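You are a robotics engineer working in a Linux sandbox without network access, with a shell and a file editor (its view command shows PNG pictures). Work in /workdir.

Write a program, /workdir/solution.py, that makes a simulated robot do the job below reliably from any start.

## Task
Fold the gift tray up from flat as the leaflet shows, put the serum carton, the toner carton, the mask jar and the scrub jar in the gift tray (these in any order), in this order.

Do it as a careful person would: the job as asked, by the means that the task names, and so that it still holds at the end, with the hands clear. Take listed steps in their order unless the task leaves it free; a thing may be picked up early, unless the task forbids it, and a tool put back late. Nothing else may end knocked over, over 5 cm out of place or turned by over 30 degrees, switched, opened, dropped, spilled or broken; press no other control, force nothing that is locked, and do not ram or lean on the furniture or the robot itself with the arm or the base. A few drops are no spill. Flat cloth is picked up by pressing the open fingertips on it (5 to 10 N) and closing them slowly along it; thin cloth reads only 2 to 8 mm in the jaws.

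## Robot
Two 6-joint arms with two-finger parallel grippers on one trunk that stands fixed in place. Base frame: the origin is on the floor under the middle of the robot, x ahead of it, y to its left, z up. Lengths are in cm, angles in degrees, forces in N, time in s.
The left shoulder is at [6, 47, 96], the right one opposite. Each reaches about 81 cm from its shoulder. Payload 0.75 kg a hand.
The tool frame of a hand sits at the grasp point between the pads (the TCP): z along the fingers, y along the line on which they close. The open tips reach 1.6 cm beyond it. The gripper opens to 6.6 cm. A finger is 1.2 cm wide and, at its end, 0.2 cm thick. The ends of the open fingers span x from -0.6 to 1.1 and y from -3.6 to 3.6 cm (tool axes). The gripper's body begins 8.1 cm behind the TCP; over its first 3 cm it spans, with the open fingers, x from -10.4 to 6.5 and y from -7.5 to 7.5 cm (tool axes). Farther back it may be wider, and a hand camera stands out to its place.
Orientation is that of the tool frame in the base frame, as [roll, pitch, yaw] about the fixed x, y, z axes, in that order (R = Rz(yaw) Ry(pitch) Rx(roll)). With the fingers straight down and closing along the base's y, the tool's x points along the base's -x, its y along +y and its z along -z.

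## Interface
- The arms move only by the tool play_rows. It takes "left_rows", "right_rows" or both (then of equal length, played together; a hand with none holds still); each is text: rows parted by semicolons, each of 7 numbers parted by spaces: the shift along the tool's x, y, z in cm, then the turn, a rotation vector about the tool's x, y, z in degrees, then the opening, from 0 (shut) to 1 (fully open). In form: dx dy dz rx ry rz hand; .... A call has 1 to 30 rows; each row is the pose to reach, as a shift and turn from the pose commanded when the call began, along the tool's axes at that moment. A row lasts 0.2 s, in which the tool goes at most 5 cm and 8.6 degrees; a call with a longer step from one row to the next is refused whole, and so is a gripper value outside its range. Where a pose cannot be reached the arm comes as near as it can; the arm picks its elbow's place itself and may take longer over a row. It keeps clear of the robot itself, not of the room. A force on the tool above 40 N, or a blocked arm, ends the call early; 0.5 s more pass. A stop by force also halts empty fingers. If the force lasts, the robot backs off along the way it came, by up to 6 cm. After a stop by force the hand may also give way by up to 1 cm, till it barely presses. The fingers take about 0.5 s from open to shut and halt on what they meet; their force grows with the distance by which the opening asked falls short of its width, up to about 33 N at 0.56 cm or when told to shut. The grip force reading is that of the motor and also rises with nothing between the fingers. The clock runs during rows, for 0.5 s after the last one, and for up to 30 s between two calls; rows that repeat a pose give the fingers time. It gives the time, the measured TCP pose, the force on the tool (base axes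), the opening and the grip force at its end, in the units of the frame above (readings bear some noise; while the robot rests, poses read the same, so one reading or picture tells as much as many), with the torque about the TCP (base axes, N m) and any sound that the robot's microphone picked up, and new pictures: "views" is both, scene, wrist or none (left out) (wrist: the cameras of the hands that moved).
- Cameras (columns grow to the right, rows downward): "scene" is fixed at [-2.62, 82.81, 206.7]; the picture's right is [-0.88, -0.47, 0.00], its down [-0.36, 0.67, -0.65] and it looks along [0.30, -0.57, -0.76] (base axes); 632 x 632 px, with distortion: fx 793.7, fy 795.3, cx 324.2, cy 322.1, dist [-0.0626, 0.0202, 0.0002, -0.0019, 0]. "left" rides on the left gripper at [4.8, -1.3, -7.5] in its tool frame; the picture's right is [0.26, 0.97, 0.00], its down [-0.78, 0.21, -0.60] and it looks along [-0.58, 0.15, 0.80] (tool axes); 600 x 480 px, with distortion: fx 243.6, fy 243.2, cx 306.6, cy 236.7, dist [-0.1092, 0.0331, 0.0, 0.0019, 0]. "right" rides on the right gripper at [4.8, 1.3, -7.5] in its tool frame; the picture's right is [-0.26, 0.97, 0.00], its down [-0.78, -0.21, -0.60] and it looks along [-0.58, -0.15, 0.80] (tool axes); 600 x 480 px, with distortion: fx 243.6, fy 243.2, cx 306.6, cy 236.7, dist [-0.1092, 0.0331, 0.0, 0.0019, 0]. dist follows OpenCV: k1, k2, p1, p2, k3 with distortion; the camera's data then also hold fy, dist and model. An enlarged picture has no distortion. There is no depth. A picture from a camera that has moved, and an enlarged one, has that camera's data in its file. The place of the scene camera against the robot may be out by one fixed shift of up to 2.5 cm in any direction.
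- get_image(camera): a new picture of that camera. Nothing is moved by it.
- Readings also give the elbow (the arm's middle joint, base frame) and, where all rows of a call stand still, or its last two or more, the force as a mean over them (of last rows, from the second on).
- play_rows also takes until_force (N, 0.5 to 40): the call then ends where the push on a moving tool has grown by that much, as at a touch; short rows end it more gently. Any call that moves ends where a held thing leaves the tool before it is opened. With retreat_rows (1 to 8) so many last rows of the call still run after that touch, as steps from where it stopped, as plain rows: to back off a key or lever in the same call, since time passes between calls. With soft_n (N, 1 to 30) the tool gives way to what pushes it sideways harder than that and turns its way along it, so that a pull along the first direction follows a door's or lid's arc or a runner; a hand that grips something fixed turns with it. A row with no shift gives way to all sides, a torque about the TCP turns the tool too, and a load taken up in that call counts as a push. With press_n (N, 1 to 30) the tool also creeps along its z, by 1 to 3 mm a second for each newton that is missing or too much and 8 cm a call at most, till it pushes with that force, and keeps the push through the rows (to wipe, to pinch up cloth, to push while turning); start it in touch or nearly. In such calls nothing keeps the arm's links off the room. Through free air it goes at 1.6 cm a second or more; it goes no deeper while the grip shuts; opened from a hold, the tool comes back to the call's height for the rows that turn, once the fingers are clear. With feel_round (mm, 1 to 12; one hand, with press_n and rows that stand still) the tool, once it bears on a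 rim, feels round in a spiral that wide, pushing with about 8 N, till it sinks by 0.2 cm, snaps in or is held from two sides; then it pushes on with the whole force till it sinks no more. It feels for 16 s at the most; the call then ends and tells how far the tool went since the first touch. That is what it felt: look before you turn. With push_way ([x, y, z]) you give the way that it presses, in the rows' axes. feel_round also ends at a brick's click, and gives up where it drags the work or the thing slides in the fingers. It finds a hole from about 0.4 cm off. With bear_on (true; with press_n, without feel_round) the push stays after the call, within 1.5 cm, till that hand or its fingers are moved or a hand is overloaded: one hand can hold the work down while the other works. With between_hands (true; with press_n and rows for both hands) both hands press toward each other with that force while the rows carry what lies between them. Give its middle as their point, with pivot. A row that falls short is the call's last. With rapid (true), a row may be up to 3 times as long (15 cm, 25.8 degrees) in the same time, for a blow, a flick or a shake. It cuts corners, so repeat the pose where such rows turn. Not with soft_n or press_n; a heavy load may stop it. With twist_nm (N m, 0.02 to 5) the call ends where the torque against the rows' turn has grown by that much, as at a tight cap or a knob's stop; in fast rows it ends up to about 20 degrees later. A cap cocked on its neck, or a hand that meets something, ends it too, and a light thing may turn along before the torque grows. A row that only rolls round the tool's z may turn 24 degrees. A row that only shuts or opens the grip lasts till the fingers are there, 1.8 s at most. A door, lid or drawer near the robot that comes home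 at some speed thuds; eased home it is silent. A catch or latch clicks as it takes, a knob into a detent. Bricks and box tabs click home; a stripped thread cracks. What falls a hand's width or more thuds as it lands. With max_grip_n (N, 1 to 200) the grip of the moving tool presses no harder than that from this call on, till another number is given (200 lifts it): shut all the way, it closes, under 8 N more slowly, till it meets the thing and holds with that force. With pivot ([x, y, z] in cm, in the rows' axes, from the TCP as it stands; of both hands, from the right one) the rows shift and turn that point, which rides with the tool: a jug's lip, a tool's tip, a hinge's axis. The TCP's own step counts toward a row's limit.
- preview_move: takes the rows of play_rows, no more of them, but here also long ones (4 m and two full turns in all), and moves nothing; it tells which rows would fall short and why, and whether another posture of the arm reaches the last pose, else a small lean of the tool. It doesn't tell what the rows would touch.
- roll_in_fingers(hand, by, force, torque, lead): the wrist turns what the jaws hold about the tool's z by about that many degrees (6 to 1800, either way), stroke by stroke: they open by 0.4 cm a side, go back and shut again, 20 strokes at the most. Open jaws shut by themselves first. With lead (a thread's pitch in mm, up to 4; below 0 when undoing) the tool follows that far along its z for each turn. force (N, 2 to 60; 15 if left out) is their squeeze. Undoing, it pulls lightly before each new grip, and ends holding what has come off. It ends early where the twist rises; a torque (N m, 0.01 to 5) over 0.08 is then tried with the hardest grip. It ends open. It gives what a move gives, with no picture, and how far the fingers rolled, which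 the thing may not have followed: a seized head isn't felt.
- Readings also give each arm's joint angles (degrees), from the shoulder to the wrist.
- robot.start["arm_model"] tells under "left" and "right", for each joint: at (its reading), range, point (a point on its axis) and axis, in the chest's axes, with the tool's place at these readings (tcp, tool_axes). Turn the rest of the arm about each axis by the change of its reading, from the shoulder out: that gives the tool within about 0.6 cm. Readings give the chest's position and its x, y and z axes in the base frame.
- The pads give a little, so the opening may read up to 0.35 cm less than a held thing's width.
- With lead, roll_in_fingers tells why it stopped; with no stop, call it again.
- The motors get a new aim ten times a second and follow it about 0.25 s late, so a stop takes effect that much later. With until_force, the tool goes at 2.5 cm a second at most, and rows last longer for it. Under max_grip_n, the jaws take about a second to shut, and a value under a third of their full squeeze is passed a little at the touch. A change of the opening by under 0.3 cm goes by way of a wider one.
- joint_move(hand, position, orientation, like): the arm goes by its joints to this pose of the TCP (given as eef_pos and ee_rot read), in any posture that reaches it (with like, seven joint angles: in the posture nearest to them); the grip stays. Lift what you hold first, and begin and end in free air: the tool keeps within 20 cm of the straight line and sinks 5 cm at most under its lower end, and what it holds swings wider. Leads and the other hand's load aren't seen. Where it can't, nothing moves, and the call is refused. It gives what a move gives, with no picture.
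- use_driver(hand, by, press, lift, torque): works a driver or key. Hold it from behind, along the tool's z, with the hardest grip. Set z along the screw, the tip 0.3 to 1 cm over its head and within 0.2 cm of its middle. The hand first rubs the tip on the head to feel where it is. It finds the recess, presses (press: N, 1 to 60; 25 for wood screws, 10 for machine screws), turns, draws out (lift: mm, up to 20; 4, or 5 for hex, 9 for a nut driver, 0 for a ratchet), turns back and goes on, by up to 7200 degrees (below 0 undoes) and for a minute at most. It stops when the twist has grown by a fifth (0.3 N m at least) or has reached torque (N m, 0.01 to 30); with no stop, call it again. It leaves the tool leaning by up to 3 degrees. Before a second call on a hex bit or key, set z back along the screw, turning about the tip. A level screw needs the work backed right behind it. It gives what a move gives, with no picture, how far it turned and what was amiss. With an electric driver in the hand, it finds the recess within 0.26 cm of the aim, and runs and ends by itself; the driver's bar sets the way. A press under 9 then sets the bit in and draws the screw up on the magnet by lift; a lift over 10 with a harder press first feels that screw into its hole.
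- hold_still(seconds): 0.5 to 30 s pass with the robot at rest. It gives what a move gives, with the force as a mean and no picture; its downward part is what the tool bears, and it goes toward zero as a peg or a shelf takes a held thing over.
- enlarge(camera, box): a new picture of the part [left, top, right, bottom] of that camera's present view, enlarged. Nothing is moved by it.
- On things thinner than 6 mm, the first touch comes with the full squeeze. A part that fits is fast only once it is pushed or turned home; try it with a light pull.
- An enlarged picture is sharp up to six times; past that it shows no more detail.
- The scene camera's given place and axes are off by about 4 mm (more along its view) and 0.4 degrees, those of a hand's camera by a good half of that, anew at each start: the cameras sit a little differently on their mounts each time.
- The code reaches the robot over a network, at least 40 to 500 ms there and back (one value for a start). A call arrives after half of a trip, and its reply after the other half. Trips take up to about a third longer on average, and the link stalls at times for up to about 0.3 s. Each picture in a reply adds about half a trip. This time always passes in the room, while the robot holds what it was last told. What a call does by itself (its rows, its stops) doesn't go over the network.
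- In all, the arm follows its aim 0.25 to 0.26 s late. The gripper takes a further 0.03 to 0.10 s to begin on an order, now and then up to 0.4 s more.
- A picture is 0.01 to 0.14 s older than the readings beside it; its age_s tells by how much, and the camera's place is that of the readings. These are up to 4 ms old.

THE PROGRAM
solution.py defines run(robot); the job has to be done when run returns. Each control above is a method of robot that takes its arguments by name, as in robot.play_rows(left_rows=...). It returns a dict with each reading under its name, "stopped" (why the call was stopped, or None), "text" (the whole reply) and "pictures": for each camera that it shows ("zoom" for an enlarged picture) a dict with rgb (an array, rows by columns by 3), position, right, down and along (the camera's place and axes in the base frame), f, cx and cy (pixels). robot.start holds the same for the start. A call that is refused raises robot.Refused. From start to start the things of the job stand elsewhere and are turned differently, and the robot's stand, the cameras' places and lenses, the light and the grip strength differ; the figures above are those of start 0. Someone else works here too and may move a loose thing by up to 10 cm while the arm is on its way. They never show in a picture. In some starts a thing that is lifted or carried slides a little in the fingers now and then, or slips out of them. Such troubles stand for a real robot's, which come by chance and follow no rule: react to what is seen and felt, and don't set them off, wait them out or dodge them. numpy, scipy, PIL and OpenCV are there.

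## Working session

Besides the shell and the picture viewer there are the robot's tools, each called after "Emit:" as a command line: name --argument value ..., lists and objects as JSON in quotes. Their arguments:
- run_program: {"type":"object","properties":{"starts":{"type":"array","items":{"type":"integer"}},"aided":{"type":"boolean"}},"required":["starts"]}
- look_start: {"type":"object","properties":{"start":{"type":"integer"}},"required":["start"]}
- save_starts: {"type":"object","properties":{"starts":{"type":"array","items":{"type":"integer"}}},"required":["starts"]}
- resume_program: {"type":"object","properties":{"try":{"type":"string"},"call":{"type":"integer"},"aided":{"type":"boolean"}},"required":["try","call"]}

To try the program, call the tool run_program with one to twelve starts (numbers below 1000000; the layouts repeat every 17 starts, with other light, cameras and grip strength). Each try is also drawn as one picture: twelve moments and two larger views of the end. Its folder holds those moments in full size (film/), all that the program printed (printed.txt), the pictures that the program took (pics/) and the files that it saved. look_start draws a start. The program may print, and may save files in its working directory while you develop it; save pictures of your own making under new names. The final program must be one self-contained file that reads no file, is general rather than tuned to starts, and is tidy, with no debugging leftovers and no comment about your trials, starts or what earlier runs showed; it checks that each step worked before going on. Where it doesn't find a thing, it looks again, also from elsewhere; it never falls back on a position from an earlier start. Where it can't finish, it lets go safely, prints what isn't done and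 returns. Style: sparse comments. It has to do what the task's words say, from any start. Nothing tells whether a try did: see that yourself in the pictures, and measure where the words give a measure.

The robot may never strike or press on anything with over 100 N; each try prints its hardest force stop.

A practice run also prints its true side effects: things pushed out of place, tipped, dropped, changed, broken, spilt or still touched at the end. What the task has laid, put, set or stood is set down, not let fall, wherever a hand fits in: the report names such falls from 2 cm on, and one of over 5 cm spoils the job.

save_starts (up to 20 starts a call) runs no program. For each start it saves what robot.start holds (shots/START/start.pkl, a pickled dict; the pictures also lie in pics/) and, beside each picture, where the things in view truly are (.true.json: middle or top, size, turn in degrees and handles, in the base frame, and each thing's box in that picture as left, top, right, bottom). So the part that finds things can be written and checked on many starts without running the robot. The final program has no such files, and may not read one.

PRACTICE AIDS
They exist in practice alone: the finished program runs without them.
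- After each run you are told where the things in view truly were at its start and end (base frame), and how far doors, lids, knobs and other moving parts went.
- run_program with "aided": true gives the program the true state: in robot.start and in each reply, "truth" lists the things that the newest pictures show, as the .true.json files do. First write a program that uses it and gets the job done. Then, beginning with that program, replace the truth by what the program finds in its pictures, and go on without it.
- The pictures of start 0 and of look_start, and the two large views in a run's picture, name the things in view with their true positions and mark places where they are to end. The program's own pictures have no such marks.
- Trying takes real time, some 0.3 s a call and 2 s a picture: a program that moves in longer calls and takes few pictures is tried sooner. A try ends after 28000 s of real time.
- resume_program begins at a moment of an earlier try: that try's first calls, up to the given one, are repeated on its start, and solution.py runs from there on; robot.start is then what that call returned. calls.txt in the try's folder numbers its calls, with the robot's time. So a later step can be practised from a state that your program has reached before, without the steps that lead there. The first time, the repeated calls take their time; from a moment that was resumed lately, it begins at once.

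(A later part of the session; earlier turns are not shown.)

```bash
cd /workdir; echo == 13; W=190 ./pr 059_start13 '\[[0-9]+\]|glance|>>' | head -44; echo == 3;  W=190 ./pr 059_start3 '\[[0-9]+\]|glance|>>' | tail -8; echo == 6;  W=190 ./pr 059_start6 '\[[0-9]+\]|glance|>>' | tail -8
```

```text
== 13
[3] look l [-3.3 17 19.8][3.3 17.1 19.8] w6.60 e[0 0 -0.2] F[-0 -1 -4.] T39.0,-5.0,1
[3] look r [3.1 -16.9 19.9][-3.5 -17 19.9] w6.60 e[-0.1 0 -0.1] F[0 0 -3.] T39.0,-5.0,1
glance 0 T39.0,-5.0,1
[7] main l [-1.3 29.9 20.2][5.3 29.9 20.2] w6.60 e[0 -0.1 0.2] F[6 -4 0.] T39.0,-5.0,1
[7] main r [5.3 -30 20.2][-1.3 -30 20.2] w6.60 e[0 0 0.2] F[5 3 0.] T39.0,-5.0,1
glance 1 T39.0,-5.0,1
[11] travel l [-4.8 41 20.5][-0 45.6 20.5] w6.60 e[-0 0.1 0.1] F[6 -2 1.] T39.0,-5.0,1
[12] travel r [14.5 0.4 8.4][18.9 4.3 11.5] w6.60 e[-0.1 0 -0.1] F[-8 -7 -0.] T39.0,-5.0,1
[13] transfer r [14.5 0.5 4.1][18.9 4.3 7.2] w6.60 e[-0 0.1 0 ] F[1 1 2.] T39.0,-5.0,1
[15] transfer r [16 1.8 0 ][20.4 5.6 3.1] w6.60 e[-0.2 0 -0 ] F[-11 -10 3.] T39.0,-5.0,1
[16] transfer r [16.9 2.6 0.7][19.7 5 2.7] w4.21 e[-0.1 0.1 0.1] F[-8 -8 7.] T39.0,-5.0,1
[17] transfer r [15.3 1.2 6.9][17.7 3.3 8.5] w3.56 e[-0.2 -0 -0.4] F[1 -1 -4.] T39.0,-5.0,1
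[18] travel r [11.9 -27 7.6][15.4 -27 7.6] w3.56 e[0.2 -0.3 -0.1] F[8 3 -3.] T39.0,-5.0,1
[19] transfer r [11.7 -27.1 2.5][15.3 -27.1 2.5] w3.56 e[0 -0.3 0.3] F[-2 -0 7.] T39.0,-5.0,1
[20] transfer r [11.9 -27 2 ][15.3 -27 2 ] w3.41 e[0.1 -0.3 1.5] F[-9 -3 25.] T39.0,-5.0,1
[21] transfer r [11.3 -26.9 9.6][15.8 -27 9.6] w4.50 e[0.1 -0.2 -0.1] F[-0 0 -3.] T39.0,-5.0,1
[22] travel r [-8.2 -30.2 10.1][-8 -23.6 10.1] w6.59 e[0.1 -0 0.1] F[4 3 -0.] T39.0,-5.0,1
[23] transfer r [-8.2 -30.2 5.7][-8.1 -23.6 5.7] w6.59 e[0.1 -0 0.2] F[2 0 2.] T39.0,-5.0,1
[25] transfer r [-8.2 -30.2 1 ][-8.1 -23.6 1 ] w6.59 e[0.1 -0 0.1] F[1 0 2.] T39.0,-5.0,1
[26] transfer r [-8.2 -29 0.9][-8.2 -24.8 0.9] w4.24 e[0 -0.1 -0.1] F[0 0 7.] T39.0,-5.0,1
[27] transfer r [-8.2 -28.9 7.8][-8.2 -24.7 7.8] w4.24 e[0.1 0.1 -0.2] F[-1 -0 -4.] T39.0,-5.0,1
[28] travel r [-7.7 -32.2 7.7][-7.7 -27.9 7.7] w4.24 e[0.1 -0.1 -0.2] F[4 2 -3.] T39.0,-5.0,1
[29] transfer r [-7.6 -32.2 2.6][-7.6 -27.9 2.6] w4.24 e[0.1 -0.1 0.2] F[1 0 3.] T39.0,-5.0,1
[30] transfer r [-7.7 -32.2 0.9][-7.7 -28 0.9] w4.24 e[0 -0.1 0.2] F[-0 -1 8.] T39.0,-5.0,1
[31] transfer r [-7.6 -32.8 9.8][-7.6 -27.4 9.8] w5.35 e[0.1 -0.1 -0.2] F[-1 0 -4.] T39.0,-5.0,1
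[32] look l [-3.6 17 19.9][3 16.9 19.9] w6.60 e[-0.3 -0 -0.1] F[-5 5 -1.] T39.0,-5.0,1
[32] look r [3.1 -17.1 19.9][-3.2 -17.1 19.9] w6.35 e[-0.1 -0.1 -0.1] F[-5 -4 -1.] T39.0,-5.0,1
glance 4 T39.0,-5.0,1
[36] hold r [10.3 3.9 2.2] w0.00 e[-0.2 -0.1 -0.3] F[-5 -5 2.] T39.0,-5.0,1
[37] hold r [10.3 3.6 0.1] w0.00 e[-0.2 -0.4 -0.2] F[-6 -6 12.] T39.0,-5.0,1
[38] hold r [10.4 3.7 0 ] w0.00 e[-0.1 -0.2 0.2] F[-4 -1 28.] T39.1,-5.0,1
[39] start_long_walls l [-13.2 8 2.1][-6.7 8.3 2.9] w6.60 e[0 -0 0.1] F[2 -1 1.] T39.1,-5.0,1
[40] start_long_walls l [-13.2 8.3 -0.1][-6.7 8.5 0.8] w6.60 e[0 0.2 0.1] F[0 2 11.] T39.1,-5.0,1
[41] start_long_walls l [-11.9 8.2 -0.1][-5.4 8.3 0.9] w6.60 e[0.2 0.1 0.1] F[-10 3 7.] T39.1,-5.0,1
[42] start_long_walls l [-11.4 8.2 3.6][-4.9 8.3 4.7] w6.60 e[0.3 0.1 -0.2] F[-9 1 -4.] bw=10 fw=2 T39.3,-5.0,1
[43] start_long_walls l [-5.2 9.6 11.9][1.3 9.9 13.1] w6.60 e[2.3 1.6 -0.2] F[0 0 -4.] T39.2,-5.0,1
[44] start_long_walls l [-12.6 8 0.7][-6.3 8.6 2.3] w6.60 e[0 0 0.] F[1 -2 2.] T39.2,-5.0,1
[45] start_long_walls l [-2.3 8.9 12.5][3.9 9.6 14.8] w6.60 e[0.9 0.8 -0.3] F[-4 6 1.] bw=4 T39.3,-5.0,0
[46] start_long_walls l [-2 8 13.8] w0.03 e[0 0 -0.] F[3 -5 -2.] bw=4 T39.3,-5.0,0
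[47] start_long_walls l [-5.5 8.1 6.9] w0.03 e[-0.1 0.1 -0.1] F[-6 6 1.] bw=4 T39.3,-5.0,0
[48] start_long_walls l [-8.6 7.7 7.5][-4.8 8.1 8.6] w3.98 e[-0.1 -0.1 -0 ] F[2 -5 -3.] bw=4 T39.3,-5.0,0
[49] start_long_walls l [-10.6 7.7 13.4][-6.8 8.1 14.4] w3.98 e[-0.2 -0.1 -0.1] F[-0 0 -3.] bw=4 T39.3,-5.0,0
[50] let_go r [10.6 3.7 6 ] w0.00 e[-0.1 0.1 -0 ] F[-0 -0 -2.] bw=4 T39.3,-5.0,0
[51] look l [-3.3 17.3 19.8][3.3 17.3 19.7] w6.57 e[0 0.3 -0.3] F[-5 4 -1.] bw=4 T39.3,-5.0,0
== 3
[78] hold l [-1.8 1.1 0.5] w0.01 e[-0.4 0.1 0.4] F[-7 6 26.] bw=21 fw=95 lfe=-44 rfe=-44 T41.9,-3.1,-2
[79] fold_wall r [12.5 -6.2 2.2][6.2 -6.8 3.9] w6.61 e[-0.3 -0.2 -0.3] F[-5 -3 1.] bw=21 fw=95 lfe=-44 rfe=-44 T41.9,-3.1,-2
[80] fold_wall r [10.7 -5.6 1.1][4.4 -6.2 2.9] w6.61 e[-0.7 0.4 0.3] F[14 5 -3.] bw=37 fw=95 lfe=-44 rfe=-44 T41.9,-3.1,-2
[81] fold_wall r [5.9 -6.1 3.5][-0.4 -6.6 5.1] w6.61 e[0.2 -0.1 0.1] F[14 6 -2.] bw=115 fw=95 lfe=-44 rfe=-44 T41.9,-3.2,-2
[82] fold_wall r [11.7 -6.1 6.7][5.4 -6.7 8.3] w6.61 e[-0.1 -0.1 -0.3] F[1 1 -3.] bw=57 fw=95 lfe=-44 rfe=-44 T41.9,-3.2,-2
[83] crease r [12.7 -6.2 1.8] w0.00 e[-0.1 -0.2 -0.2] F[1 1 2.] bw=57 fw=95 lfe=-44 rfe=-44 T41.9,-3.2,-2
 >> stopped in row 21 (right hand): the force on the tool passed its limit at 40 N (the readings are from after the stop); the commanded pose is now the measured one
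[84] crease r [3.6 -6.3 2.8] w0.00 e[-0 -0 0.1] F[-1 -2 5.] bw=147 fw=95 lfe=-44 rbe=-36 rfe=-44 T41.9,-3.2,-2
== 6
[78] hold l [-1.9 1.3 0.3] w0.00 e[-0.4 0.2 0.2] F[-6 7 28.] bw=21 fw=95 lfe=-44 rfe=-44 T40.7,-3.0,1
[79] fold_wall r [12.8 -5.9 2.7][6.4 -6.5 4.3] w6.58 e[-0 0.1 0.2] F[2 1 1.] bw=21 fw=95 lfe=-44 rfe=-44 T40.7,-3.1,1
[80] fold_wall r [11.2 -5.9 1.6][4.9 -6.4 3.3] w6.58 e[-0.3 0.1 0.8] F[15 4 -1.] bw=37 fw=95 lfe=-44 rfe=-44 T40.7,-3.1,1
[81] fold_wall r [5.9 -6.1 3.6][-0.4 -6.7 5.3] w6.58 e[0.2 -0.1 0.2] F[15 6 -2.] bw=117 fw=95 lfe=-44 rfe=-44 T40.7,-3.1,1
[82] fold_wall r [11.7 -6 6.7][5.3 -6.6 8.3] w6.58 e[-0.1 -0 -0.3] F[-1 -0 -3.] bw=57 fw=95 lfe=-44 rfe=-44 T40.7,-3.1,1
[83] crease r [12.7 -6.1 1.8] w0.01 e[-0.1 -0.1 -0.2] F[0 -0 2.] bw=57 fw=95 lfe=-44 rfe=-44 T40.7,-3.1,1
 >> stopped in row 18 (right hand): the force on the tool passed its limit at 40 N (the readings are from after the stop) (hand on the other arm); the commanded pose is now the measured one
[85] crease r [3.3 -6.6 2.2] w0.01 e[-0.1 -0.1 -0.1] F[2 -1 5.] bw=158 fw=95 lbe=-74 lfe=-44 rbe=-74 rfe=-44 T40.6,-3.2,1
```

```bash
cd /workdir; W=200 ./pr 059_start9 '\[[0-9]+\]|glance|>>' | awk '/start_flap/{f=1} f' | sed -e 's/bw=[0-9]* fw=[0-9]* //' | grep -v 'look\|travel\|transfer' | head -90
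```

```text
[129] start_flap r [-4.2 -14.4 7.8][-4.2 -10.5 7.8] w3.94 e[0.1 -0.1 -0.1] F[-3 -3 1.] lbe=93 lfe=92 rbe=87 rfe=90 T42.2,-11.5,-3
[129] start_flap l [0.1 28.1 20 ] w0.00 e[0.1 0.1 -0 ] F[6 -4 1.] lbe=93 lfe=92 rbe=87 rfe=90 T42.2,-11.5,-3
[130] start_flap r [-4.4 -12.6 1.6] w0.18 e[-0.1 -0.1 -0.2] F[-1 -0 2.] lbe=93 lfe=92 rbe=87 rfe=89 T42.1,-11.6,-3
[131] start_flap r [-4.2 -13.8 1.3] w0.24 e[0.1 0.1 0.1] F[2 1 11.] lbe=93 lfe=92 rbe=86 rfe=80 row=45 T39.9,-14.7,8
[132] start_flap r [-4.4 -12.5 1.6] w0.17 e[-0.1 -0.1 -0.2] F[-3 -4 1.] lbe=93 lfe=92 rbe=86 rfe=82 row=20 T40.4,-10.7,4
[133] start_flap r [-4.3 -13.5 9.7][-4.3 -11.5 9.7] w2.02 e[-0 -0.1 -0.1] F[0 0 -4.] lbe=93 lfe=92 rbe=86 rfe=82 row=20 T40.4,-10.7,4
glance 11 lbe=93 lfe=92 rbe=86 rfe=82 row=20 T40.4,-10.7,4
[138] fold_end l [0.1 12.2 12.7] w0.01 e[0.1 0.2 -0.3] F[-0 2 2.] lbe=93 lfe=92 rbe=86 rfe=82 row=20 T40.4,-10.7,4
[138] fold_end r [0.1 -14.1 12.9] w0.03 e[0.1 -0.1 -0.1] F[0 1 2.] lbe=93 lfe=92 rbe=86 rfe=82 row=20 T40.4,-10.7,4
[139] hold l [-0 5 2.4] w0.01 e[-0.1 0 -0.1] F[1 -1 3.] lbe=93 lfe=92 rbe=86 rfe=82 row=20 T40.4,-10.7,4
[140] hold l [-0.2 5.4 0.6] w0.01 e[-0.2 0.4 0.3] F[-6 9 17.] lbe=93 lfe=92 rbe=86 rfe=82 row=20 T40.4,-10.7,4
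[141] hold l [-0.2 5.4 0.5] w0.01 e[-0.2 0.3 0.4] F[-7 7 28.] lbe=93 lfe=92 rbe=86 rfe=82 row=20 T40.4,-10.7,4
[142] square_wall r [-9.7 -7.9 4.2] w0.03 e[0.2 0.1 0.2] F[2 -0 3.] lbe=93 lfe=92 rbe=86 rfe=82 row=20 T40.4,-10.7,4
[143] square_wall r [-7.4 -7.9 4.2] w0.03 e[-0 0.1 0.2] F[-11 -6 7.] lbe=93 lfe=92 rbe=86 rfe=82 row=12 T40.4,-10.7,4
[144] square_wall r [-9.8 -7.9 6.5] w0.03 e[0.1 0.1 -0 ] F[-0 -1 -3.] lbe=93 lfe=92 rbe=86 rfe=82 row=14 T40.4,-10.7,4
[145] square_wall r [9.6 -8.3 3.8] w0.03 e[-0.4 -0.4 -0.2] F[-9 -4 0.] lbe=93 lfe=92 rbe=86 rfe=82 row=14 T40.4,-10.7,4
[146] square_wall r [7.6 -7.9 4 ] w0.03 e[0.2 0.1 -0 ] F[16 6 -4.] lbe=93 lfe=92 rbe=86 rfe=82 row=14 T40.4,-10.7,4
[147] square_wall r [10 -8.1 6.3] w0.03 e[-0 -0.1 -0.2] F[-1 -1 -4.] lbe=93 lfe=92 rbe=86 rfe=82 row=14 T40.4,-10.7,4
[148] raise_flap r [0 -23.9 2 ][0 -18.2 5.3] w6.61 e[0 0.1 0 ] F[1 0 2.] lbe=93 lfe=92 rbe=86 rfe=82 row=14 T40.4,-10.7,4
[149] raise_flap r [0 -20.8 0.3][0.2 -15.1 3.7] w6.61 e[0.1 0.4 0.3] F[-4 -3 1.] lbe=93 lfe=92 rbe=86 rfe=82 row=17 T40.4,-10.7,4
[150] raise_flap r [-0.1 -18.6 4.2][0 -12.9 7.6] w6.61 e[-0.1 0.7 0.2] F[-0 -0 -5.] lbe=93 lfe=92 rbe=87 rfe=84 riw=4 row=37 rwt=4 T40.4,-10.7,4
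[151] raise_flap r [-0 -13.3 7.3][0.1 -7.6 10.7] w6.61 e[0 0.1 0.2] F[-4 -4 1.] lbe=93 lfe=92 rbe=89 rfe=89 riw=4 row=84 rwt=5 T40.4,-10.7,4
[152] raise_flap r [-0.2 -10.5 5.1][-0.4 -4.9 8.3] w6.48 e[-0.3 0.3 0.1] F[1 3 11.] lbe=93 lfe=92 rbe=89 rfe=89 riw=15 row=85 rwt=94 T40.4,-10.7,4
[153] raise_flap r [-0.2 -21.1 11.9][-0.2 -15.4 15.2] w6.60 e[-0.2 -0.1 -0.1] F[-0 1 -4.] lbe=93 lfe=92 rbe=89 rfe=89 row=47 rwt=50 T40.5,-10.8,4
[154] peek r [-0.1 -22.4 15.3][-0 -16 17.] w6.60 e[-0 -0.2 0.1] F[-1 -1 -3.] lbe=93 lfe=92 rbe=89 rfe=89 row=47 rwt=50 T40.5,-10.8,4
glance 12 lbe=93 lfe=92 rbe=89 rfe=89 row=47 rwt=50 T40.5,-10.8,4
[157] roll_over r [-0 -20.5 4.7][-0 -17.8 5.8] w2.95 e[-0 0 0.] F[1 1 2.] lbe=93 lfe=92 rbe=88 rfe=89 row=47 rwt=50 T40.5,-10.8,4
[158] roll_over r [0 -18.6 4.5][0.1 -12.6 7 ] w6.55 e[0 0.2 0.1] F[-5 -3 1.] lbe=93 lfe=92 rbe=89 rfe=89 riw=2 row=76 rwt=55 T40.5,-10.8,4
[159] roll_over r [0.1 -14.9 3.3][0.1 -8.9 5.8] w6.55 e[0.1 -0 0.1] F[-5 -4 3.] lbe=93 lfe=92 rbe=90 rfe=90 riw=5 row=90 rwt=81 T40.5,-10.8,4
[160] roll_over r [0.2 -12.8 0.5][0.2 -9.6 0.4] w3.18 e[0.2 -0.4 -0 ] F[-2 -7 6.] lbe=93 lfe=92 rbe=90 rfe=90 riw=54 row=90 rwt=99 T40.5,-10.8,4
[161] roll_over r [0.2 -12.8 0.5][0.2 -11.9 0.5] w0.86 e[0.2 -0.5 -0.1] F[7 0 -4.] lbe=93 lfe=92 rbe=90 rfe=90 riw=111 row=90 rwt=69 T40.5,-10.8,4
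[162] roll_over r [-0 -12.8 1.3][-0 -11.8 1.3] w1.06 e[0 -0.1 -0.1] F[6 3 -3.] lbe=93 lfe=92 rbe=90 rfe=90 riw=109 row=90 rwt=70 T40.5,-10.8,4
[163] roll_over r [-0.1 -12.8 1.3][-0.1 -11.9 1.3] w0.87 e[-0.1 -0.2 -0.1] F[2 2 -1.] lbe=93 lfe=92 rbe=90 rfe=90 riw=110 row=90 rwt=70 T40.5,-10.8,4
 >> heard: click, click
[164] roll_over r [-0.1 -12.8 0.3][-0.1 -11.9 0.3] w0.87 e[-0.1 -0.2 -0.2] F[-1 0 20.] lbe=93 lfe=92 rbe=90 rfe=90 riw=100 row=90 rwt=81 T40.5,-10.8,4
[165] roll_over r [-0.2 -15.1 9 ][-0.2 -8.6 9 ] w6.56 e[-0.2 0 -0 ] F[0 -1 -3.] lbe=93 lfe=92 rbe=90 rfe=90 riw=99 row=90 rwt=80 T40.5,-10.8,4
[166] let_go l [-0.3 5.4 8.7] w0.01 e[-0.2 -0 -0.3] F[0 0 -4.] lbe=93 lfe=92 rbe=90 rfe=90 riw=99 row=90 rwt=80 T40.5,-10.8,4
[167] fold_end l [0 13.8 13 ] w0.01 e[0.1 -0.2 -0 ] F[6 -7 0.] lbe=93 lfe=92 rbe=90 rfe=90 riw=99 row=90 rwt=80 T40.5,-10.8,4
[168] seat_tabs r [0 -11.6 6.6] w0.00 e[0 -0.1 0.1] F[1 1 2.] lbe=93 lfe=92 rbe=90 rfe=90 riw=99 row=90 rwt=80 T40.5,-10.8,4
[169] seat_tabs r [-0.1 -11.5 5.3] w0.00 e[-0.1 -0 0.1] F[0 -2 23.] lbe=93 lfe=92 rbe=90 rfe=90 riw=87 row=90 rwt=94 T40.5,-10.8,4
[170] seat_tabs r [0 -11.6 9 ] w0.00 e[0 -0.1 -0 ] F[-1 -0 -3.] lbe=93 lfe=92 rbe=90 rfe=90 riw=86 row=89 rwt=93 T40.5,-10.8,4
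glance 13 lbe=93 lfe=92 rbe=90 rfe=90 riw=86 row=89 rwt=93 T40.5,-10.8,4
[175] start_flap l [-4.2 10.4 7.8][-4.2 14.4 7.8] w4.00 e[0.1 0.1 -0 ] F[-4 7 0.] lbe=93 lfe=92 rbe=90 rfe=90 riw=86 row=89 rwt=93 T40.5,-10.8,4
[175] start_flap r [0.1 -28.1 19.9] w0.00 e[0.1 -0.1 -0.1] F[6 1 -1.] lbe=93 lfe=92 rbe=90 rfe=90 riw=86 row=89 rwt=93 T40.5,-10.8,4
[176] start_flap l [-4.2 12.2 1.7] w0.20 e[0.1 -0 -0 ] F[1 -1 4.] lbe=92 lfe=89 rbe=90 rfe=90 riw=86 row=89 rwt=93 T40.3,-10.4,3
[177] start_flap l [-3.5 14.4 1.2] w0.18 e[0.7 0.7 -0.1] F[1 3 11.] lbe=92 lfe=87 low=47 rbe=90 rfe=90 riw=86 row=89 rwt=93 T39.0,-6.9,-1
[178] start_flap l [-4.5 12.3 1.6] w0.20 e[-0.2 0 -0.2] F[-5 7 4.] lbe=92 lfe=85 low=18 rbe=90 rfe=90 riw=86 row=89 rwt=93 T38.7,-11.0,-2
[179] start_flap l [-4.4 11.5 9.6][-4.5 13.5 9.6] w2.00 e[-0.2 0.1 -0.2] F[0 0 -3.] lbe=92 lfe=85 low=18 rbe=90 rfe=90 riw=86 row=89 rwt=93 T38.7,-11.0,-2
glance 14 lbe=92 lfe=85 low=18 rbe=90 rfe=90 riw=86 row=90 rwt=93 T38.7,-11.0,-2
[184] fold_end r [0.1 -12 12.9] w0.01 e[0.1 0 -0.1] F[1 0 2.] lbe=92 lfe=85 low=18 rbe=90 rfe=90 riw=86 row=90 rwt=93 T38.7,-11.0,-2
[184] fold_end l [-0.2 14 13 ] w0.00 e[-0.2 0 -0 ] F[1 -1 2.] lbe=92 lfe=85 low=18 rbe=90 rfe=90 riw=86 row=90 rwt=93 T38.7,-11.0,-2
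[185] hold r [-0 -5 2.5] w0.01 e[-0 -0 0.] F[2 2 2.] lbe=92 lfe=85 low=18 rbe=90 rfe=90 riw=86 row=90 rwt=93 T38.7,-11.0,-2
[186] hold r [-0.3 -5.4 0.4] w0.01 e[-0.3 -0.3 0.1] F[-6 -7 18.] lbe=92 lfe=85 low=18 rbe=90 rfe=90 riw=86 row=90 rwt=93 T38.7,-11.0,-2
[187] hold r [-0.3 -5.4 0.4] w0.01 e[-0.3 -0.3 0.2] F[-5 -2 31.] lbe=92 lfe=85 low=18 rbe=90 rfe=90 riw=86 row=90 rwt=93 T38.7,-11.0,-2
[188] square_wall l [-10.3 7.9 4 ] w0.00 e[-0.3 -0.1 -0 ] F[1 -1 2.] lbe=92 lfe=85 low=18 rbe=90 rfe=90 riw=86 row=90 rwt=93 T38.7,-11.0,-2
[189] square_wall l [-7.9 8.1 3.9] w0.00 e[-0.5 0.1 -0.1] F[-10 12 6.] lbe=92 lfe=85 low=18 rbe=90 rfe=90 riw=86 row=90 rwt=93 T38.7,-11.0,-2
[190] square_wall l [-10.1 7.8 6.5] w0.00 e[-0.1 -0.2 -0 ] F[0 -3 -4.] lbe=92 lfe=85 low=17 rbe=90 rfe=90 riw=86 row=90 rwt=93 T38.7,-11.0,-2
[191] square_wall l [9.7 8.4 3.1] w0.00 e[-0.2 0.4 -0.9] F[-10 8 2.] lbe=92 lfe=85 low=17 rbe=90 rfe=90 riw=86 row=90 rwt=93 T38.7,-11.0,-2
[192] square_wall l [7.9 8 4.3] w0.00 e[0.5 0 0.3] F[16 -11 -4.] lbe=92 lfe=85 low=18 rbe=90 rfe=90 riw=86 row=90 rwt=93 T38.6,-10.9,-1
[193] square_wall l [9.9 8 6.2] w0.00 e[-0.1 -0 -0.3] F[0 -1 -3.] lbe=92 lfe=85 low=18 rbe=90 rfe=90 riw=86 row=90 rwt=93 T38.6,-10.9,-1
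[194] raise_flap l [-0.2 18.2 5.5][-0.2 23.9 2.2] w6.54 e[-0.2 0.1 0.2] F[-0 -2 1.] lbe=92 lfe=85 low=18 rbe=90 rfe=90 riw=86 row=90 rwt=93 T38.6,-10.9,-1
[195] raise_flap l [-0.2 14.5 3.8][-0.3 20.2 0.4] w6.60 e[-0.3 -0.5 0.3] F[-3 6 2.] lbe=92 lfe=86 low=20 rbe=90 rfe=90 riw=86 row=90 rwt=93 T38.6,-10.9,-1
[196] raise_flap l [-0.4 12.7 7.2][-0.5 18.4 3.8] w6.59 e[-0.4 -0.6 0 ] F[-0 0 -4.] lbe=92 lfe=87 liw=3 low=37 lwt=4 rbe=90 rfe=90 riw=86 row=90 rwt=93 T38.6,-10.9,-1
[197] raise_flap l [-0 7.5 10.5][-0.1 13.2 7.2] w6.60 e[-0.1 -0.1 0.1] F[-6 8 2.] lbe=92 lfe=89 liw=3 low=82 lwt=5 rbe=90 rfe=90 riw=86 row=90 rwt=93 T38.6,-10.9,-1
[198] raise_flap l [-0.7 4.9 8.5][-0.5 10.5 5.3] w6.47 e[-0.6 -0.3 0.2] F[-2 -1 11.] lbe=93 lfe=92 liw=12 low=89 lwt=99 rbe=90 rfe=90 riw=86 row=90 rwt=93 T38.6,-10.9,-1
[199] raise_flap l [-0.3 15.4 15 ][-0.3 21.1 11.7] w6.55 e[-0.3 0.1 -0.3] F[0 -1 -4.] lbe=93 lfe=92 low=89 lwt=52 rbe=90 rfe=90 riw=86 row=90 rwt=93 T38.7,-10.9,-1
[200] peek l [0 16 16.9][0 22.3 15.1] w6.55 e[0 0.2 0 ] F[-5 5 -0.] lbe=93 lfe=92 low=89 lwt=52 rbe=90 rfe=90 riw=86 row=90 rwt=93 T38.7,-10.9,-1
glance 15 lbe=93 lfe=92 low=89 lwt=52 rbe=90 rfe=90 riw=86 row=90 rwt=93 T38.7,-10.9,-1
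[203] roll_over l [-0 14.3 6.3][-0 17.2 5.1] w3.05 e[-0 -0 0.4] F[1 0 4.] lbe=92 lfe=92 liw=8 low=12 lwt=104 rbe=90 rfe=90 riw=86 row=90 rwt=93 T38.7,-10.9,-1
[204] roll_over l [-0 12.5 7.1][-0 18.6 4.6] w6.56 e[-0 -0.2 0.2] F[-5 7 3.] lbe=92 lfe=92 liw=8 low=34 lwt=99 rbe=90 rfe=90 riw=86 row=90 rwt=93 T38.7,-10.9,-1
[205] roll_over l [-0.1 9.1 5.4][-0.1 15.2 3 ] w6.57 e[-0.1 0.3 -0.2] F[-5 7 2.] lbe=92 lfe=92 low=49 lwt=56 rbe=90 rfe=90 riw=86 row=90 rwt=93 T38.7,-10.9,-1
[206] roll_over l [-0.4 8.7 2.7][-0.4 12.2 2.8] w3.53 e[-0.4 -0.4 2.3] F[-9 16 27.] lbe=94 lfe=94 low=91 lwt=51 rbe=90 rfe=90 riw=86 row=90 rwt=93 T38.7,-10.9,-1
[207] roll_over l [-0.4 9.2 2.8][-0.4 12.7 2.9] w3.43 e[-0.4 -0.8 2.3] F[1 -3 14.] lbe=93 lfe=93 low=84 lwt=54 rbe=90 rfe=90 riw=86 row=90 rwt=93 T38.7,-10.9,-1
[208] roll_over l [-0.3 9.9 2.8][-0.3 13.3 2.7] w3.38 e[-0.4 -0.5 1.4] F[1 -5 9.] lbe=93 lfe=93 liw=2 low=76 lwt=62 rbe=90 rfe=90 riw=87 row=90 rwt=93 T38.7,-10.9,-1
[209] roll_over l [-0.3 10 2.8][-0.3 13.4 2.7] w3.44 e[-0.3 -0.5 1.4] F[1 -6 7.] lbe=93 lfe=93 liw=2 low=75 lwt=62 rbe=90 rfe=90 riw=87 row=90 rwt=93 T38.7,-10.9,-1
[210] roll_over l [-0.4 10.9 0.4][-0.3 15.1 0.5] w4.18 e[-0.3 0.8 -0.1] F[-6 7 28.] lbe=93 lfe=93 liw=6 low=53 lwt=98 rbe=90 rfe=90 riw=87 row=90 rwt=93 T38.7,-10.9,-1
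[211] roll_over l [-0.2 8.6 8.7][-0.2 15.2 8.7] w6.56 e[-0.2 0 -0.3] F[0 0 -4.] lbe=93 lfe=93 low=47 lwt=56 rbe=90 rfe=90 riw=87 row=90 rwt=93 T38.7,-10.9,-1
[212] let_go r [-0.3 -5.5 8.8] w0.01 e[-0.1 -0.1 -0.2] F[-1 -0 -3.] lbe=93 lfe=93 low=47 lwt=56 rbe=90 rfe=90 riw=87 row=90 rwt=93 T38.7,-10.9,-1
[213] fold_end r [0.1 -14 13 ] w0.01 e[0.1 0 0 ] F[5 2 -1.] lbe=93 lfe=93 low=47 lwt=56 rbe=90 rfe=90 riw=87 row=90 rwt=93 T38.7,-10.9,-1
[214] seat_tabs l [0.6 12.3 6.6][2.3 12.4 6.7] w1.70 e[1.4 0.8 0.1] F[5 -0 3.] lbe=92 lfe=92 liw=3 low=15 lwt=84 rbe=90 rfe=90 riw=87 row=90 rwt=93 T30.8,-11.2,-36
[215] seat_tabs l [0.4 12 5.1][2.1 12.2 5.2] w1.70 e[1.2 0.6 -0 ] F[8 -8 16.] lbe=92 lfe=92 liw=5 lwt=101 rbe=90 rfe=90 riw=87 row=90 rwt=93 T30.8,-11.2,-36
[216] seat_tabs l [0.4 12.4 9.1][2.1 12.5 9.1] w1.73 e[1.3 0.9 0.1] F[3 -2 -3.] lbe=92 lfe=92 liw=2 low=33 lwt=60 rbe=90 rfe=90 riw=87 row=90 rwt=92 T30.9,-11.0,-36
glance 16 lbe=92 lfe=92 low=26 lwt=56 rbe=90 rfe=90 riw=87 row=90 rwt=92 T31.0,-10.9,-36
glance 21 lbe=92 lfe=92 low=26 lwt=56 rbe=90 rfe=90 riw=87 row=90 rwt=92 T30.9,-10.9,-36
```

View /workdir/runs/059_start9/film.png

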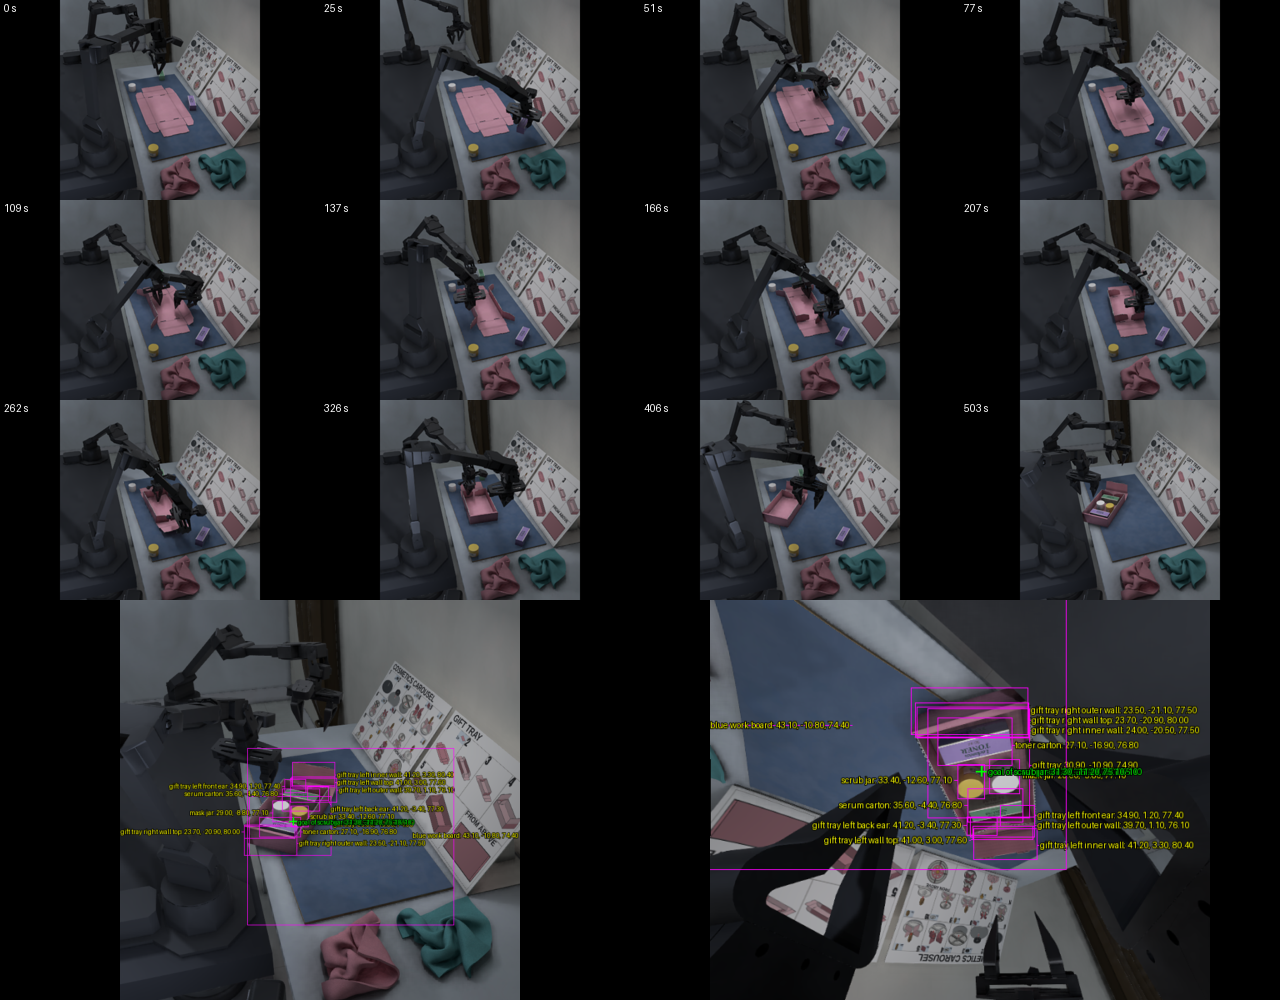

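```bash
cd /workdir; W=200 ./pr 059_start9 '\[[0-9]+\]|glance|>>' | grep 'crease\|start_long\|hold' | head -32;  W=200 ./pr 059_start9 '\[[0-9]+\]|glance|>>|goods' | tail -52 | grep -v travel | cut -c1-110; grep -h goods runs/059_start9/log.txt | tail -1
```

```text
[26] hold r [10.3 6 2.3] w0.00 e[-0.2 0 -0.2] F[-5 -4 2.] T40.9,-10.8,2
[27] hold r [10.3 5.8 0.5] w0.00 e[-0.2 -0.2 0.2] F[-10 -8 16.] T41.0,-10.8,2
[28] hold r [10.3 5.8 0.4] w0.00 e[-0.2 -0.1 0.4] F[-8 -3 29.] T41.0,-10.8,2
[29] start_long_walls l [-13.2 10 2.1][-6.7 10.3 3 ] w6.57 e[0 0 0.1] F[0 -2 3.] T41.0,-10.8,2
[30] start_long_walls l [-13.4 10.3 0.3][-6.9 10.5 1.1] w6.57 e[-0.1 0.3 0.5] F[-3 8 16.] T41.0,-10.8,2
[31] start_long_walls l [-12.3 10.1 0.3][-5.8 10.1 1.4] w6.57 e[-0.2 -0.1 0.1] F[-14 10 11.] T41.0,-10.8,2
[32] start_long_walls l [-11.9 10.1 3.8][-5.4 10.1 4.9] w6.57 e[-0.2 -0.1 -0.4] F[-10 1 -4.] bw=10 fw=2 T41.2,-10.8,2
[33] start_long_walls l [-4.6 11.8 12.1][1.8 12.1 13.4] w6.57 e[2.8 1.9 -0.4] F[-2 2 -3.] bw=2 T41.2,-10.8,2
[34] start_long_walls l [-12.5 10 0.7][-6.1 10.6 2.2] w6.57 e[0.2 -0 -0.1] F[0 -1 2.] bw=2 T41.2,-10.8,2
[35] start_long_walls l [-3.9 9.7 13.3][2.3 10.2 15.6] w6.57 e[-0.7 -0.5 0.1] F[-10 7 4.] bw=50 fw=4 low=2 T44.0,-10.8,2
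[36] start_long_walls l [-1.7 10.3 13.3] w0.28 e[0.4 0.3 -0.5] F[8 -9 0.] bw=54 fw=12 low=2 T44.4,-10.8,2
[37] start_long_walls l [-5.1 10.2 7.3] w0.30 e[0.4 0.2 0.2] F[-6 7 2.] bw=22 fw=90 low=2 row=2 T41.9,-10.8,2
[38] start_long_walls l [-8.5 9.8 7.4][-4.7 10.2 8.6] w4.05 e[0 0 -0.] F[3 -7 -2.] bw=22 fw=44 low=2 row=2 T41.9,-10.9,2
[39] start_long_walls l [-10.5 9.9 13.4][-6.6 10.3 14.4] w4.05 e[-0.1 0.1 -0.1] F[0 0 -3.] bw=22 fw=44 low=2 row=2 T41.9,-10.9,2
[45] hold r [1.5 -0.9 2.6] w0.01 e[-0 0.1 0.1] F[2 1 2.] bw=21 fw=43 T41.4,-10.8,1
[46] hold r [1.3 -1.4 0.5] w0.01 e[-0.2 -0.4 0.2] F[-6 -6 16.] bw=21 fw=43 T41.4,-10.8,1
[47] hold r [1.3 -1.4 0.4] w0.01 e[-0.2 -0.4 0.3] F[-10 -5 34.] bw=21 fw=43 T41.5,-10.8,1
[48] crease l [-13 6 2.] w0.00 e[-0.1 -0.1 0 ] F[0 -1 2.] bw=21 fw=43 T41.5,-10.8,1
[50] crease l [-3.5 5.9 1.7] w0.00 e[-0.2 -0.1 -0.3] F[-13 -6 24.] bw=21 fw=161 lfe=-79 rfe=-79 T41.6,-10.8,1
[51] crease l [-8.9 6.2 7.7] w0.00 e[0.1 0.2 -0.3] F[1 -0 -3.] bw=21 fw=95 lfe=-44 rfe=-44 T41.6,-10.8,1
[57] hold l [-1.7 1.1 2.3] w0.00 e[-0.2 0.1 -0.2] F[-2 2 2.] bw=21 fw=95 lfe=-44 rfe=-44 T41.6,-10.8,1
[58] hold l [-1.7 1 0.7] w0.00 e[-0.2 0 0.4] F[-8 13 17.] bw=21 fw=95 lfe=-44 rfe=-44 T41.6,-10.8,1
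[59] hold l [-1.7 1 0.6] w0.00 e[-0.2 -0.1 0.5] F[-4 3 23.] bw=21 fw=95 lfe=-44 rfe=-44 T41.6,-10.8,1
[64] crease r [12.5 -6 2.1] w0.00 e[-0.3 0 0.1] F[1 2 1.] bw=56 fw=95 lfe=-44 rfe=-44 T41.5,-10.8,1
[66] crease r [2.9 -6.4 1.8] w0.00 e[-0.5 -0.2 -0.2] F[19 9 29.] bw=162 fw=95 lbe=-79 lfe=-44 rbe=-79 rfe=-44 T41.5,-10.8,1
[67] crease r [8.9 -6 7.7] w0.00 e[-0.1 0 -0.3] F[-0 -0 -4.] bw=95 fw=95 lbe=-44 lfe=-44 rbe=-44 rfe=-44 T41.5,-10.8,1
[74] hold l [-4.7 6.9 2.5] w0.00 e[-0.1 -0.1 -0 ] F[1 -1 2.] bw=95 fw=95 lbe=-44 lfe=-44 rbe=-44 rfe=-44 T41.5,-10.8,1
[75] hold l [-5.2 7.5 0.6] w0.00 e[0.9 0.5 0.3] F[3 2 15.] bw=95 fw=85 lbe=-44 lfe=-44 rbe=-44 rfe=-44 T41.4,-10.8,1
[76] hold l [-5.2 7.5 0.6] w0.00 e[0.9 0.5 0.4] F[2 2 18.] bw=95 fw=85 lbe=-44 lfe=-44 rbe=-44 rfe=-44 T41.4,-10.8,1
[88] hold l [4.6 6.8 2.4] w0.00 e[0 -0.2 -0.1] F[2 1 2.] bw=95 fw=84 lbe=-44 lfe=-44 rbe=-44 rfe=91 T41.4,-10.8,1
[89] hold l [5.3 6.7 0.6] w0.00 e[-0.8 -0.3 0.3] F[-11 11 14.] bw=91 fw=84 lbe=-44 lfe=-44 rbe=-44 rfe=91 T41.4,-10.8,2
[90] hold l [5.3 6.7 0.5] w0.00 e[-0.8 -0.4 0.4] F[-13 12 19.] bw=91 fw=84 lbe=-44 lfe=-44 rbe=-44 rfe=91 T41.4,-10.8,1
[216] seat_tabs l [0.4 12.4 9.1][2.1 12.5 9.1] w1.73 e[1.3 0.9 0.1] F[3 -2 -3.] bw=92 fw=90 lbe=92 lfe=92 liw=
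[217] look l [-3.6 17 20.1][3 17 20.] w6.58 e[-0.3 0 0 ] F[5 -7 -1.] bw=92 fw=90 lbe=92 lfe=92 low=26 lwt=56 r
[217] look r [3.3 -17.1 20.1][-3.3 -17.1 20.1] w6.59 e[-0 -0.1 0.1] F[1 -1 -2.] bw=92 fw=90 lbe=92 lfe=92 low=
glance 16 bw=92 fw=90 lbe=92 lfe=92 low=26 lwt=56 rbe=90 rfe=90 riw=87 row=90 rwt=92 T31.0,-10.9,-36
goods ('ser', array([-5.3, 39 , 1.8]), 82) ('ton', array([34.7, -11.1, 1.8]), 47) ('mas', array([-15.9, 16.5, 
[223] transfer l [-14 13.9 5.5][-17.9 19.2 5.5] w6.58 e[-0.1 0.1 0.2] F[1 -1 2.] bw=92 fw=90 lbe=92 lfe=92 low
[225] transfer l [-14 13.8 0.8][-17.9 19.2 0.8] w6.58 e[-0.1 0 0 ] F[0 -1 3.] bw=92 fw=90 lbe=92 lfe=92 low=26
[226] transfer l [-14.7 14.8 0.8][-17.2 18.2 0.8] w4.26 e[-0.1 0 -0 ] F[1 -1 5.] bw=92 fw=90 lbe=92 lfe=92 low
[227] transfer l [-14.7 14.7 7.7][-17.2 18.2 7.7] w4.26 e[-0.1 -0 -0.1] F[0 -2 -3.] bw=92 fw=90 lbe=92 lfe=92 
[229] transfer l [-2.6 -2.2 2.5][-2.6 2.1 2.5] w4.26 e[-0.1 0 -0.1] F[1 -2 2.] bw=92 fw=90 lbe=92 lfe=92 low=2
[230] transfer l [-2.4 -2.2 1.2][-2.5 2 1.2] w4.26 e[-0 -0.1 0.3] F[-1 0 5.] bw=92 fw=90 lbe=92 lfe=92 low=26 
[231] transfer l [-2.6 -2.7 9.9][-2.6 2.7 9.9] w5.35 e[-0.1 0.1 -0.2] F[1 -1 -4.] bw=92 fw=90 lbe=92 lfe=92 lo
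goods ('ser', array([-5.3, 39 , 1.8]), 82) ('ton', array([34.7, -11.1, 1.8]), 47) ('mas', array([-2.5, 0 , 2.3
[234] transfer r [18.5 -30.6 5.5][14.6 -25.2 5.5] w6.59 e[0.1 0.1 0 ] F[2 1 2.] bw=92 fw=90 lbe=92 lfe=92 low=
[236] transfer r [18.4 -30.6 0.9][14.6 -25.3 0.9] w6.59 e[0.1 0.1 0 ] F[1 0 2.] bw=92 fw=90 lbe=92 lfe=92 low=
[237] transfer r [17.7 -29.8 0.9][15.3 -26.3 0.9] w4.24 e[0 0 -0.1] F[0 1 4.] bw=92 fw=90 lbe=92 lfe=92 low=26
[238] transfer r [17.8 -29.8 7.9][15.3 -26.3 7.8] w4.24 e[0.1 -0 -0.1] F[-1 -0 -5.] bw=92 fw=90 lbe=92 lfe=92 
[240] transfer r [2.8 -2.2 2.6][2.8 2.1 2.6] w4.24 e[-0.3 0.1 -0.1] F[0 0 1.] bw=92 fw=90 lbe=92 lfe=92 low=26
[241] transfer r [2.8 -2.1 1.3][2.8 2.1 1.3] w4.24 e[-0.2 0.2 0.3] F[-1 -1 10.] bw=92 fw=90 lbe=92 lfe=92 low=
[242] transfer r [2.8 -2.8 10.1][2.8 2.5 10.1] w5.34 e[-0.3 -0 -0.2] F[-1 -1 -3.] bw=92 fw=90 lbe=92 lfe=92 lo
goods ('ser', array([-5.3, 39 , 1.8]), 82) ('ton', array([34.7, -11.1, 1.8]), 47) ('mas', array([-2.8, 0.6, 2 
[245] transfer l [-2.5 40.7 5.2][-8.4 37.5 5.2] w6.64 e[-0 0.1 0.1] F[1 0 2.] bw=92 fw=90 lbe=92 lfe=92 low=26
[247] transfer l [-2.5 40.7 0.7][-8.4 37.5 0.7] w6.64 e[-0 0.1 0.1] F[2 0 1.] bw=92 fw=90 lbe=92 lfe=92 low=26
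[248] transfer l [-4.2 39.9 0.3][-7.2 38.3 0.3] w3.42 e[-0.2 0.2 -0.2] F[-2 1 3.] bw=92 fw=90 lbe=92 lfe=92 lo
[249] transfer l [-3.9 39.8 7.2][-6.9 38.2 7.2] w3.42 e[-0 -0 -0.3] F[0 1 -4.] bw=92 fw=90 lbe=92 lfe=92 low=2
[251] transfer l [0.2 5.7 2.2][0.2 9.1 2.2] w3.42 e[-0.1 0.2 -0.2] F[-0 2 1.] bw=92 fw=90 lbe=92 lfe=92 low=26
[252] transfer l [0.4 5.7 1.1][0.4 9.1 1.1] w3.42 e[0 0.1 0.4] F[-3 6 6.] bw=92 fw=90 lbe=92 lfe=92 low=26 lwt
[253] transfer l [0.3 5 9.8][0.3 9.6 9.8] w4.54 e[-0.1 0.1 -0.1] F[1 -0 -2.] bw=92 fw=90 lbe=92 lfe=92 low=26 
goods ('ser', array([0.4, 7.3, 2 ]), -36) ('ton', array([34.7, -11.1, 1.8]), 47) ('mas', array([-2.8, 0.6, 2 ]
[256] transfer r [37.8 -12 5.3][31.3 -11.2 5.3] w6.61 e[-0.2 -0.1 0.1] F[2 2 2.] bw=92 fw=90 lbe=92 lfe=92 low
[258] transfer r [38 -11.9 0.7][31.5 -11.1 0.7] w6.61 e[-0.1 -0.1 0 ] F[2 0 2.] bw=92 fw=90 lbe=92 lfe=92 low=
[259] transfer r [36.4 -11.8 0.5][33 -11.4 0.5] w3.41 e[-0.2 -0.2 -0.1] F[-0 -0 4.] bw=92 fw=90 lbe=92 lfe=92 
[260] transfer r [36.5 -11.7 7.5][33.1 -11.3 7.6] w3.41 e[0 -0.2 -0.1] F[0 -0 -5.] bw=92 fw=90 lbe=92 lfe=92 l
[262] transfer r [0.1 -8.9 2.4][0.1 -5.5 2.4] w3.41 e[-0.1 0.1 -0.1] F[0 0 1.] bw=92 fw=90 lbe=92 lfe=92 low=2
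[263] transfer r [0.1 -8.9 1 ][0.1 -5.5 1 ] w3.41 e[-0 0.1 0.2] F[-0 -1 8.] bw=92 fw=90 lbe=92 lfe=92 low=26 l
[264] transfer r [0.2 -9.5 9.9][0.2 -5 9.9] w4.47 e[0 0 -0.1] F[-0 -1 -3.] bw=92 fw=90 lbe=92 lfe=92 low=26 lw
[265] look l [-3.2 17.1 19.9][3.3 17.1 19.9] w6.58 e[0.1 0 -0.1] F[-0 1 1.] bw=92 fw=90 lbe=92 lfe=92 low=26 l
[265] look r [3.1 -17.2 20.1][-3.3 -17.1 20.1] w6.40 e[-0.2 -0 0.1] F[2 3 1.] bw=92 fw=90 lbe=92 lfe=92 low=26
glance 21 bw=92 fw=90 lbe=92 lfe=92 low=26 lwt=56 rbe=90 rfe=90 riw=87 row=90 rwt=92 T30.9,-10.9,-36
goods ('ser', array([-0 , 8 , 1.8]), -36) ('ton', array([0.5, -7.1, 1.8]), -37) ('mas', array([-2.8, 0.6, 2 ])
goods ('ser', array([-0. ,  8. ,  1.8]), -36) ('ton', array([ 0.5, -7.1,  1.8]), -37) ('mas', array([-2.8,  0.6,  2. ]), 0) ('scr', array([3. , 0.1, 2. ]), 0)
```

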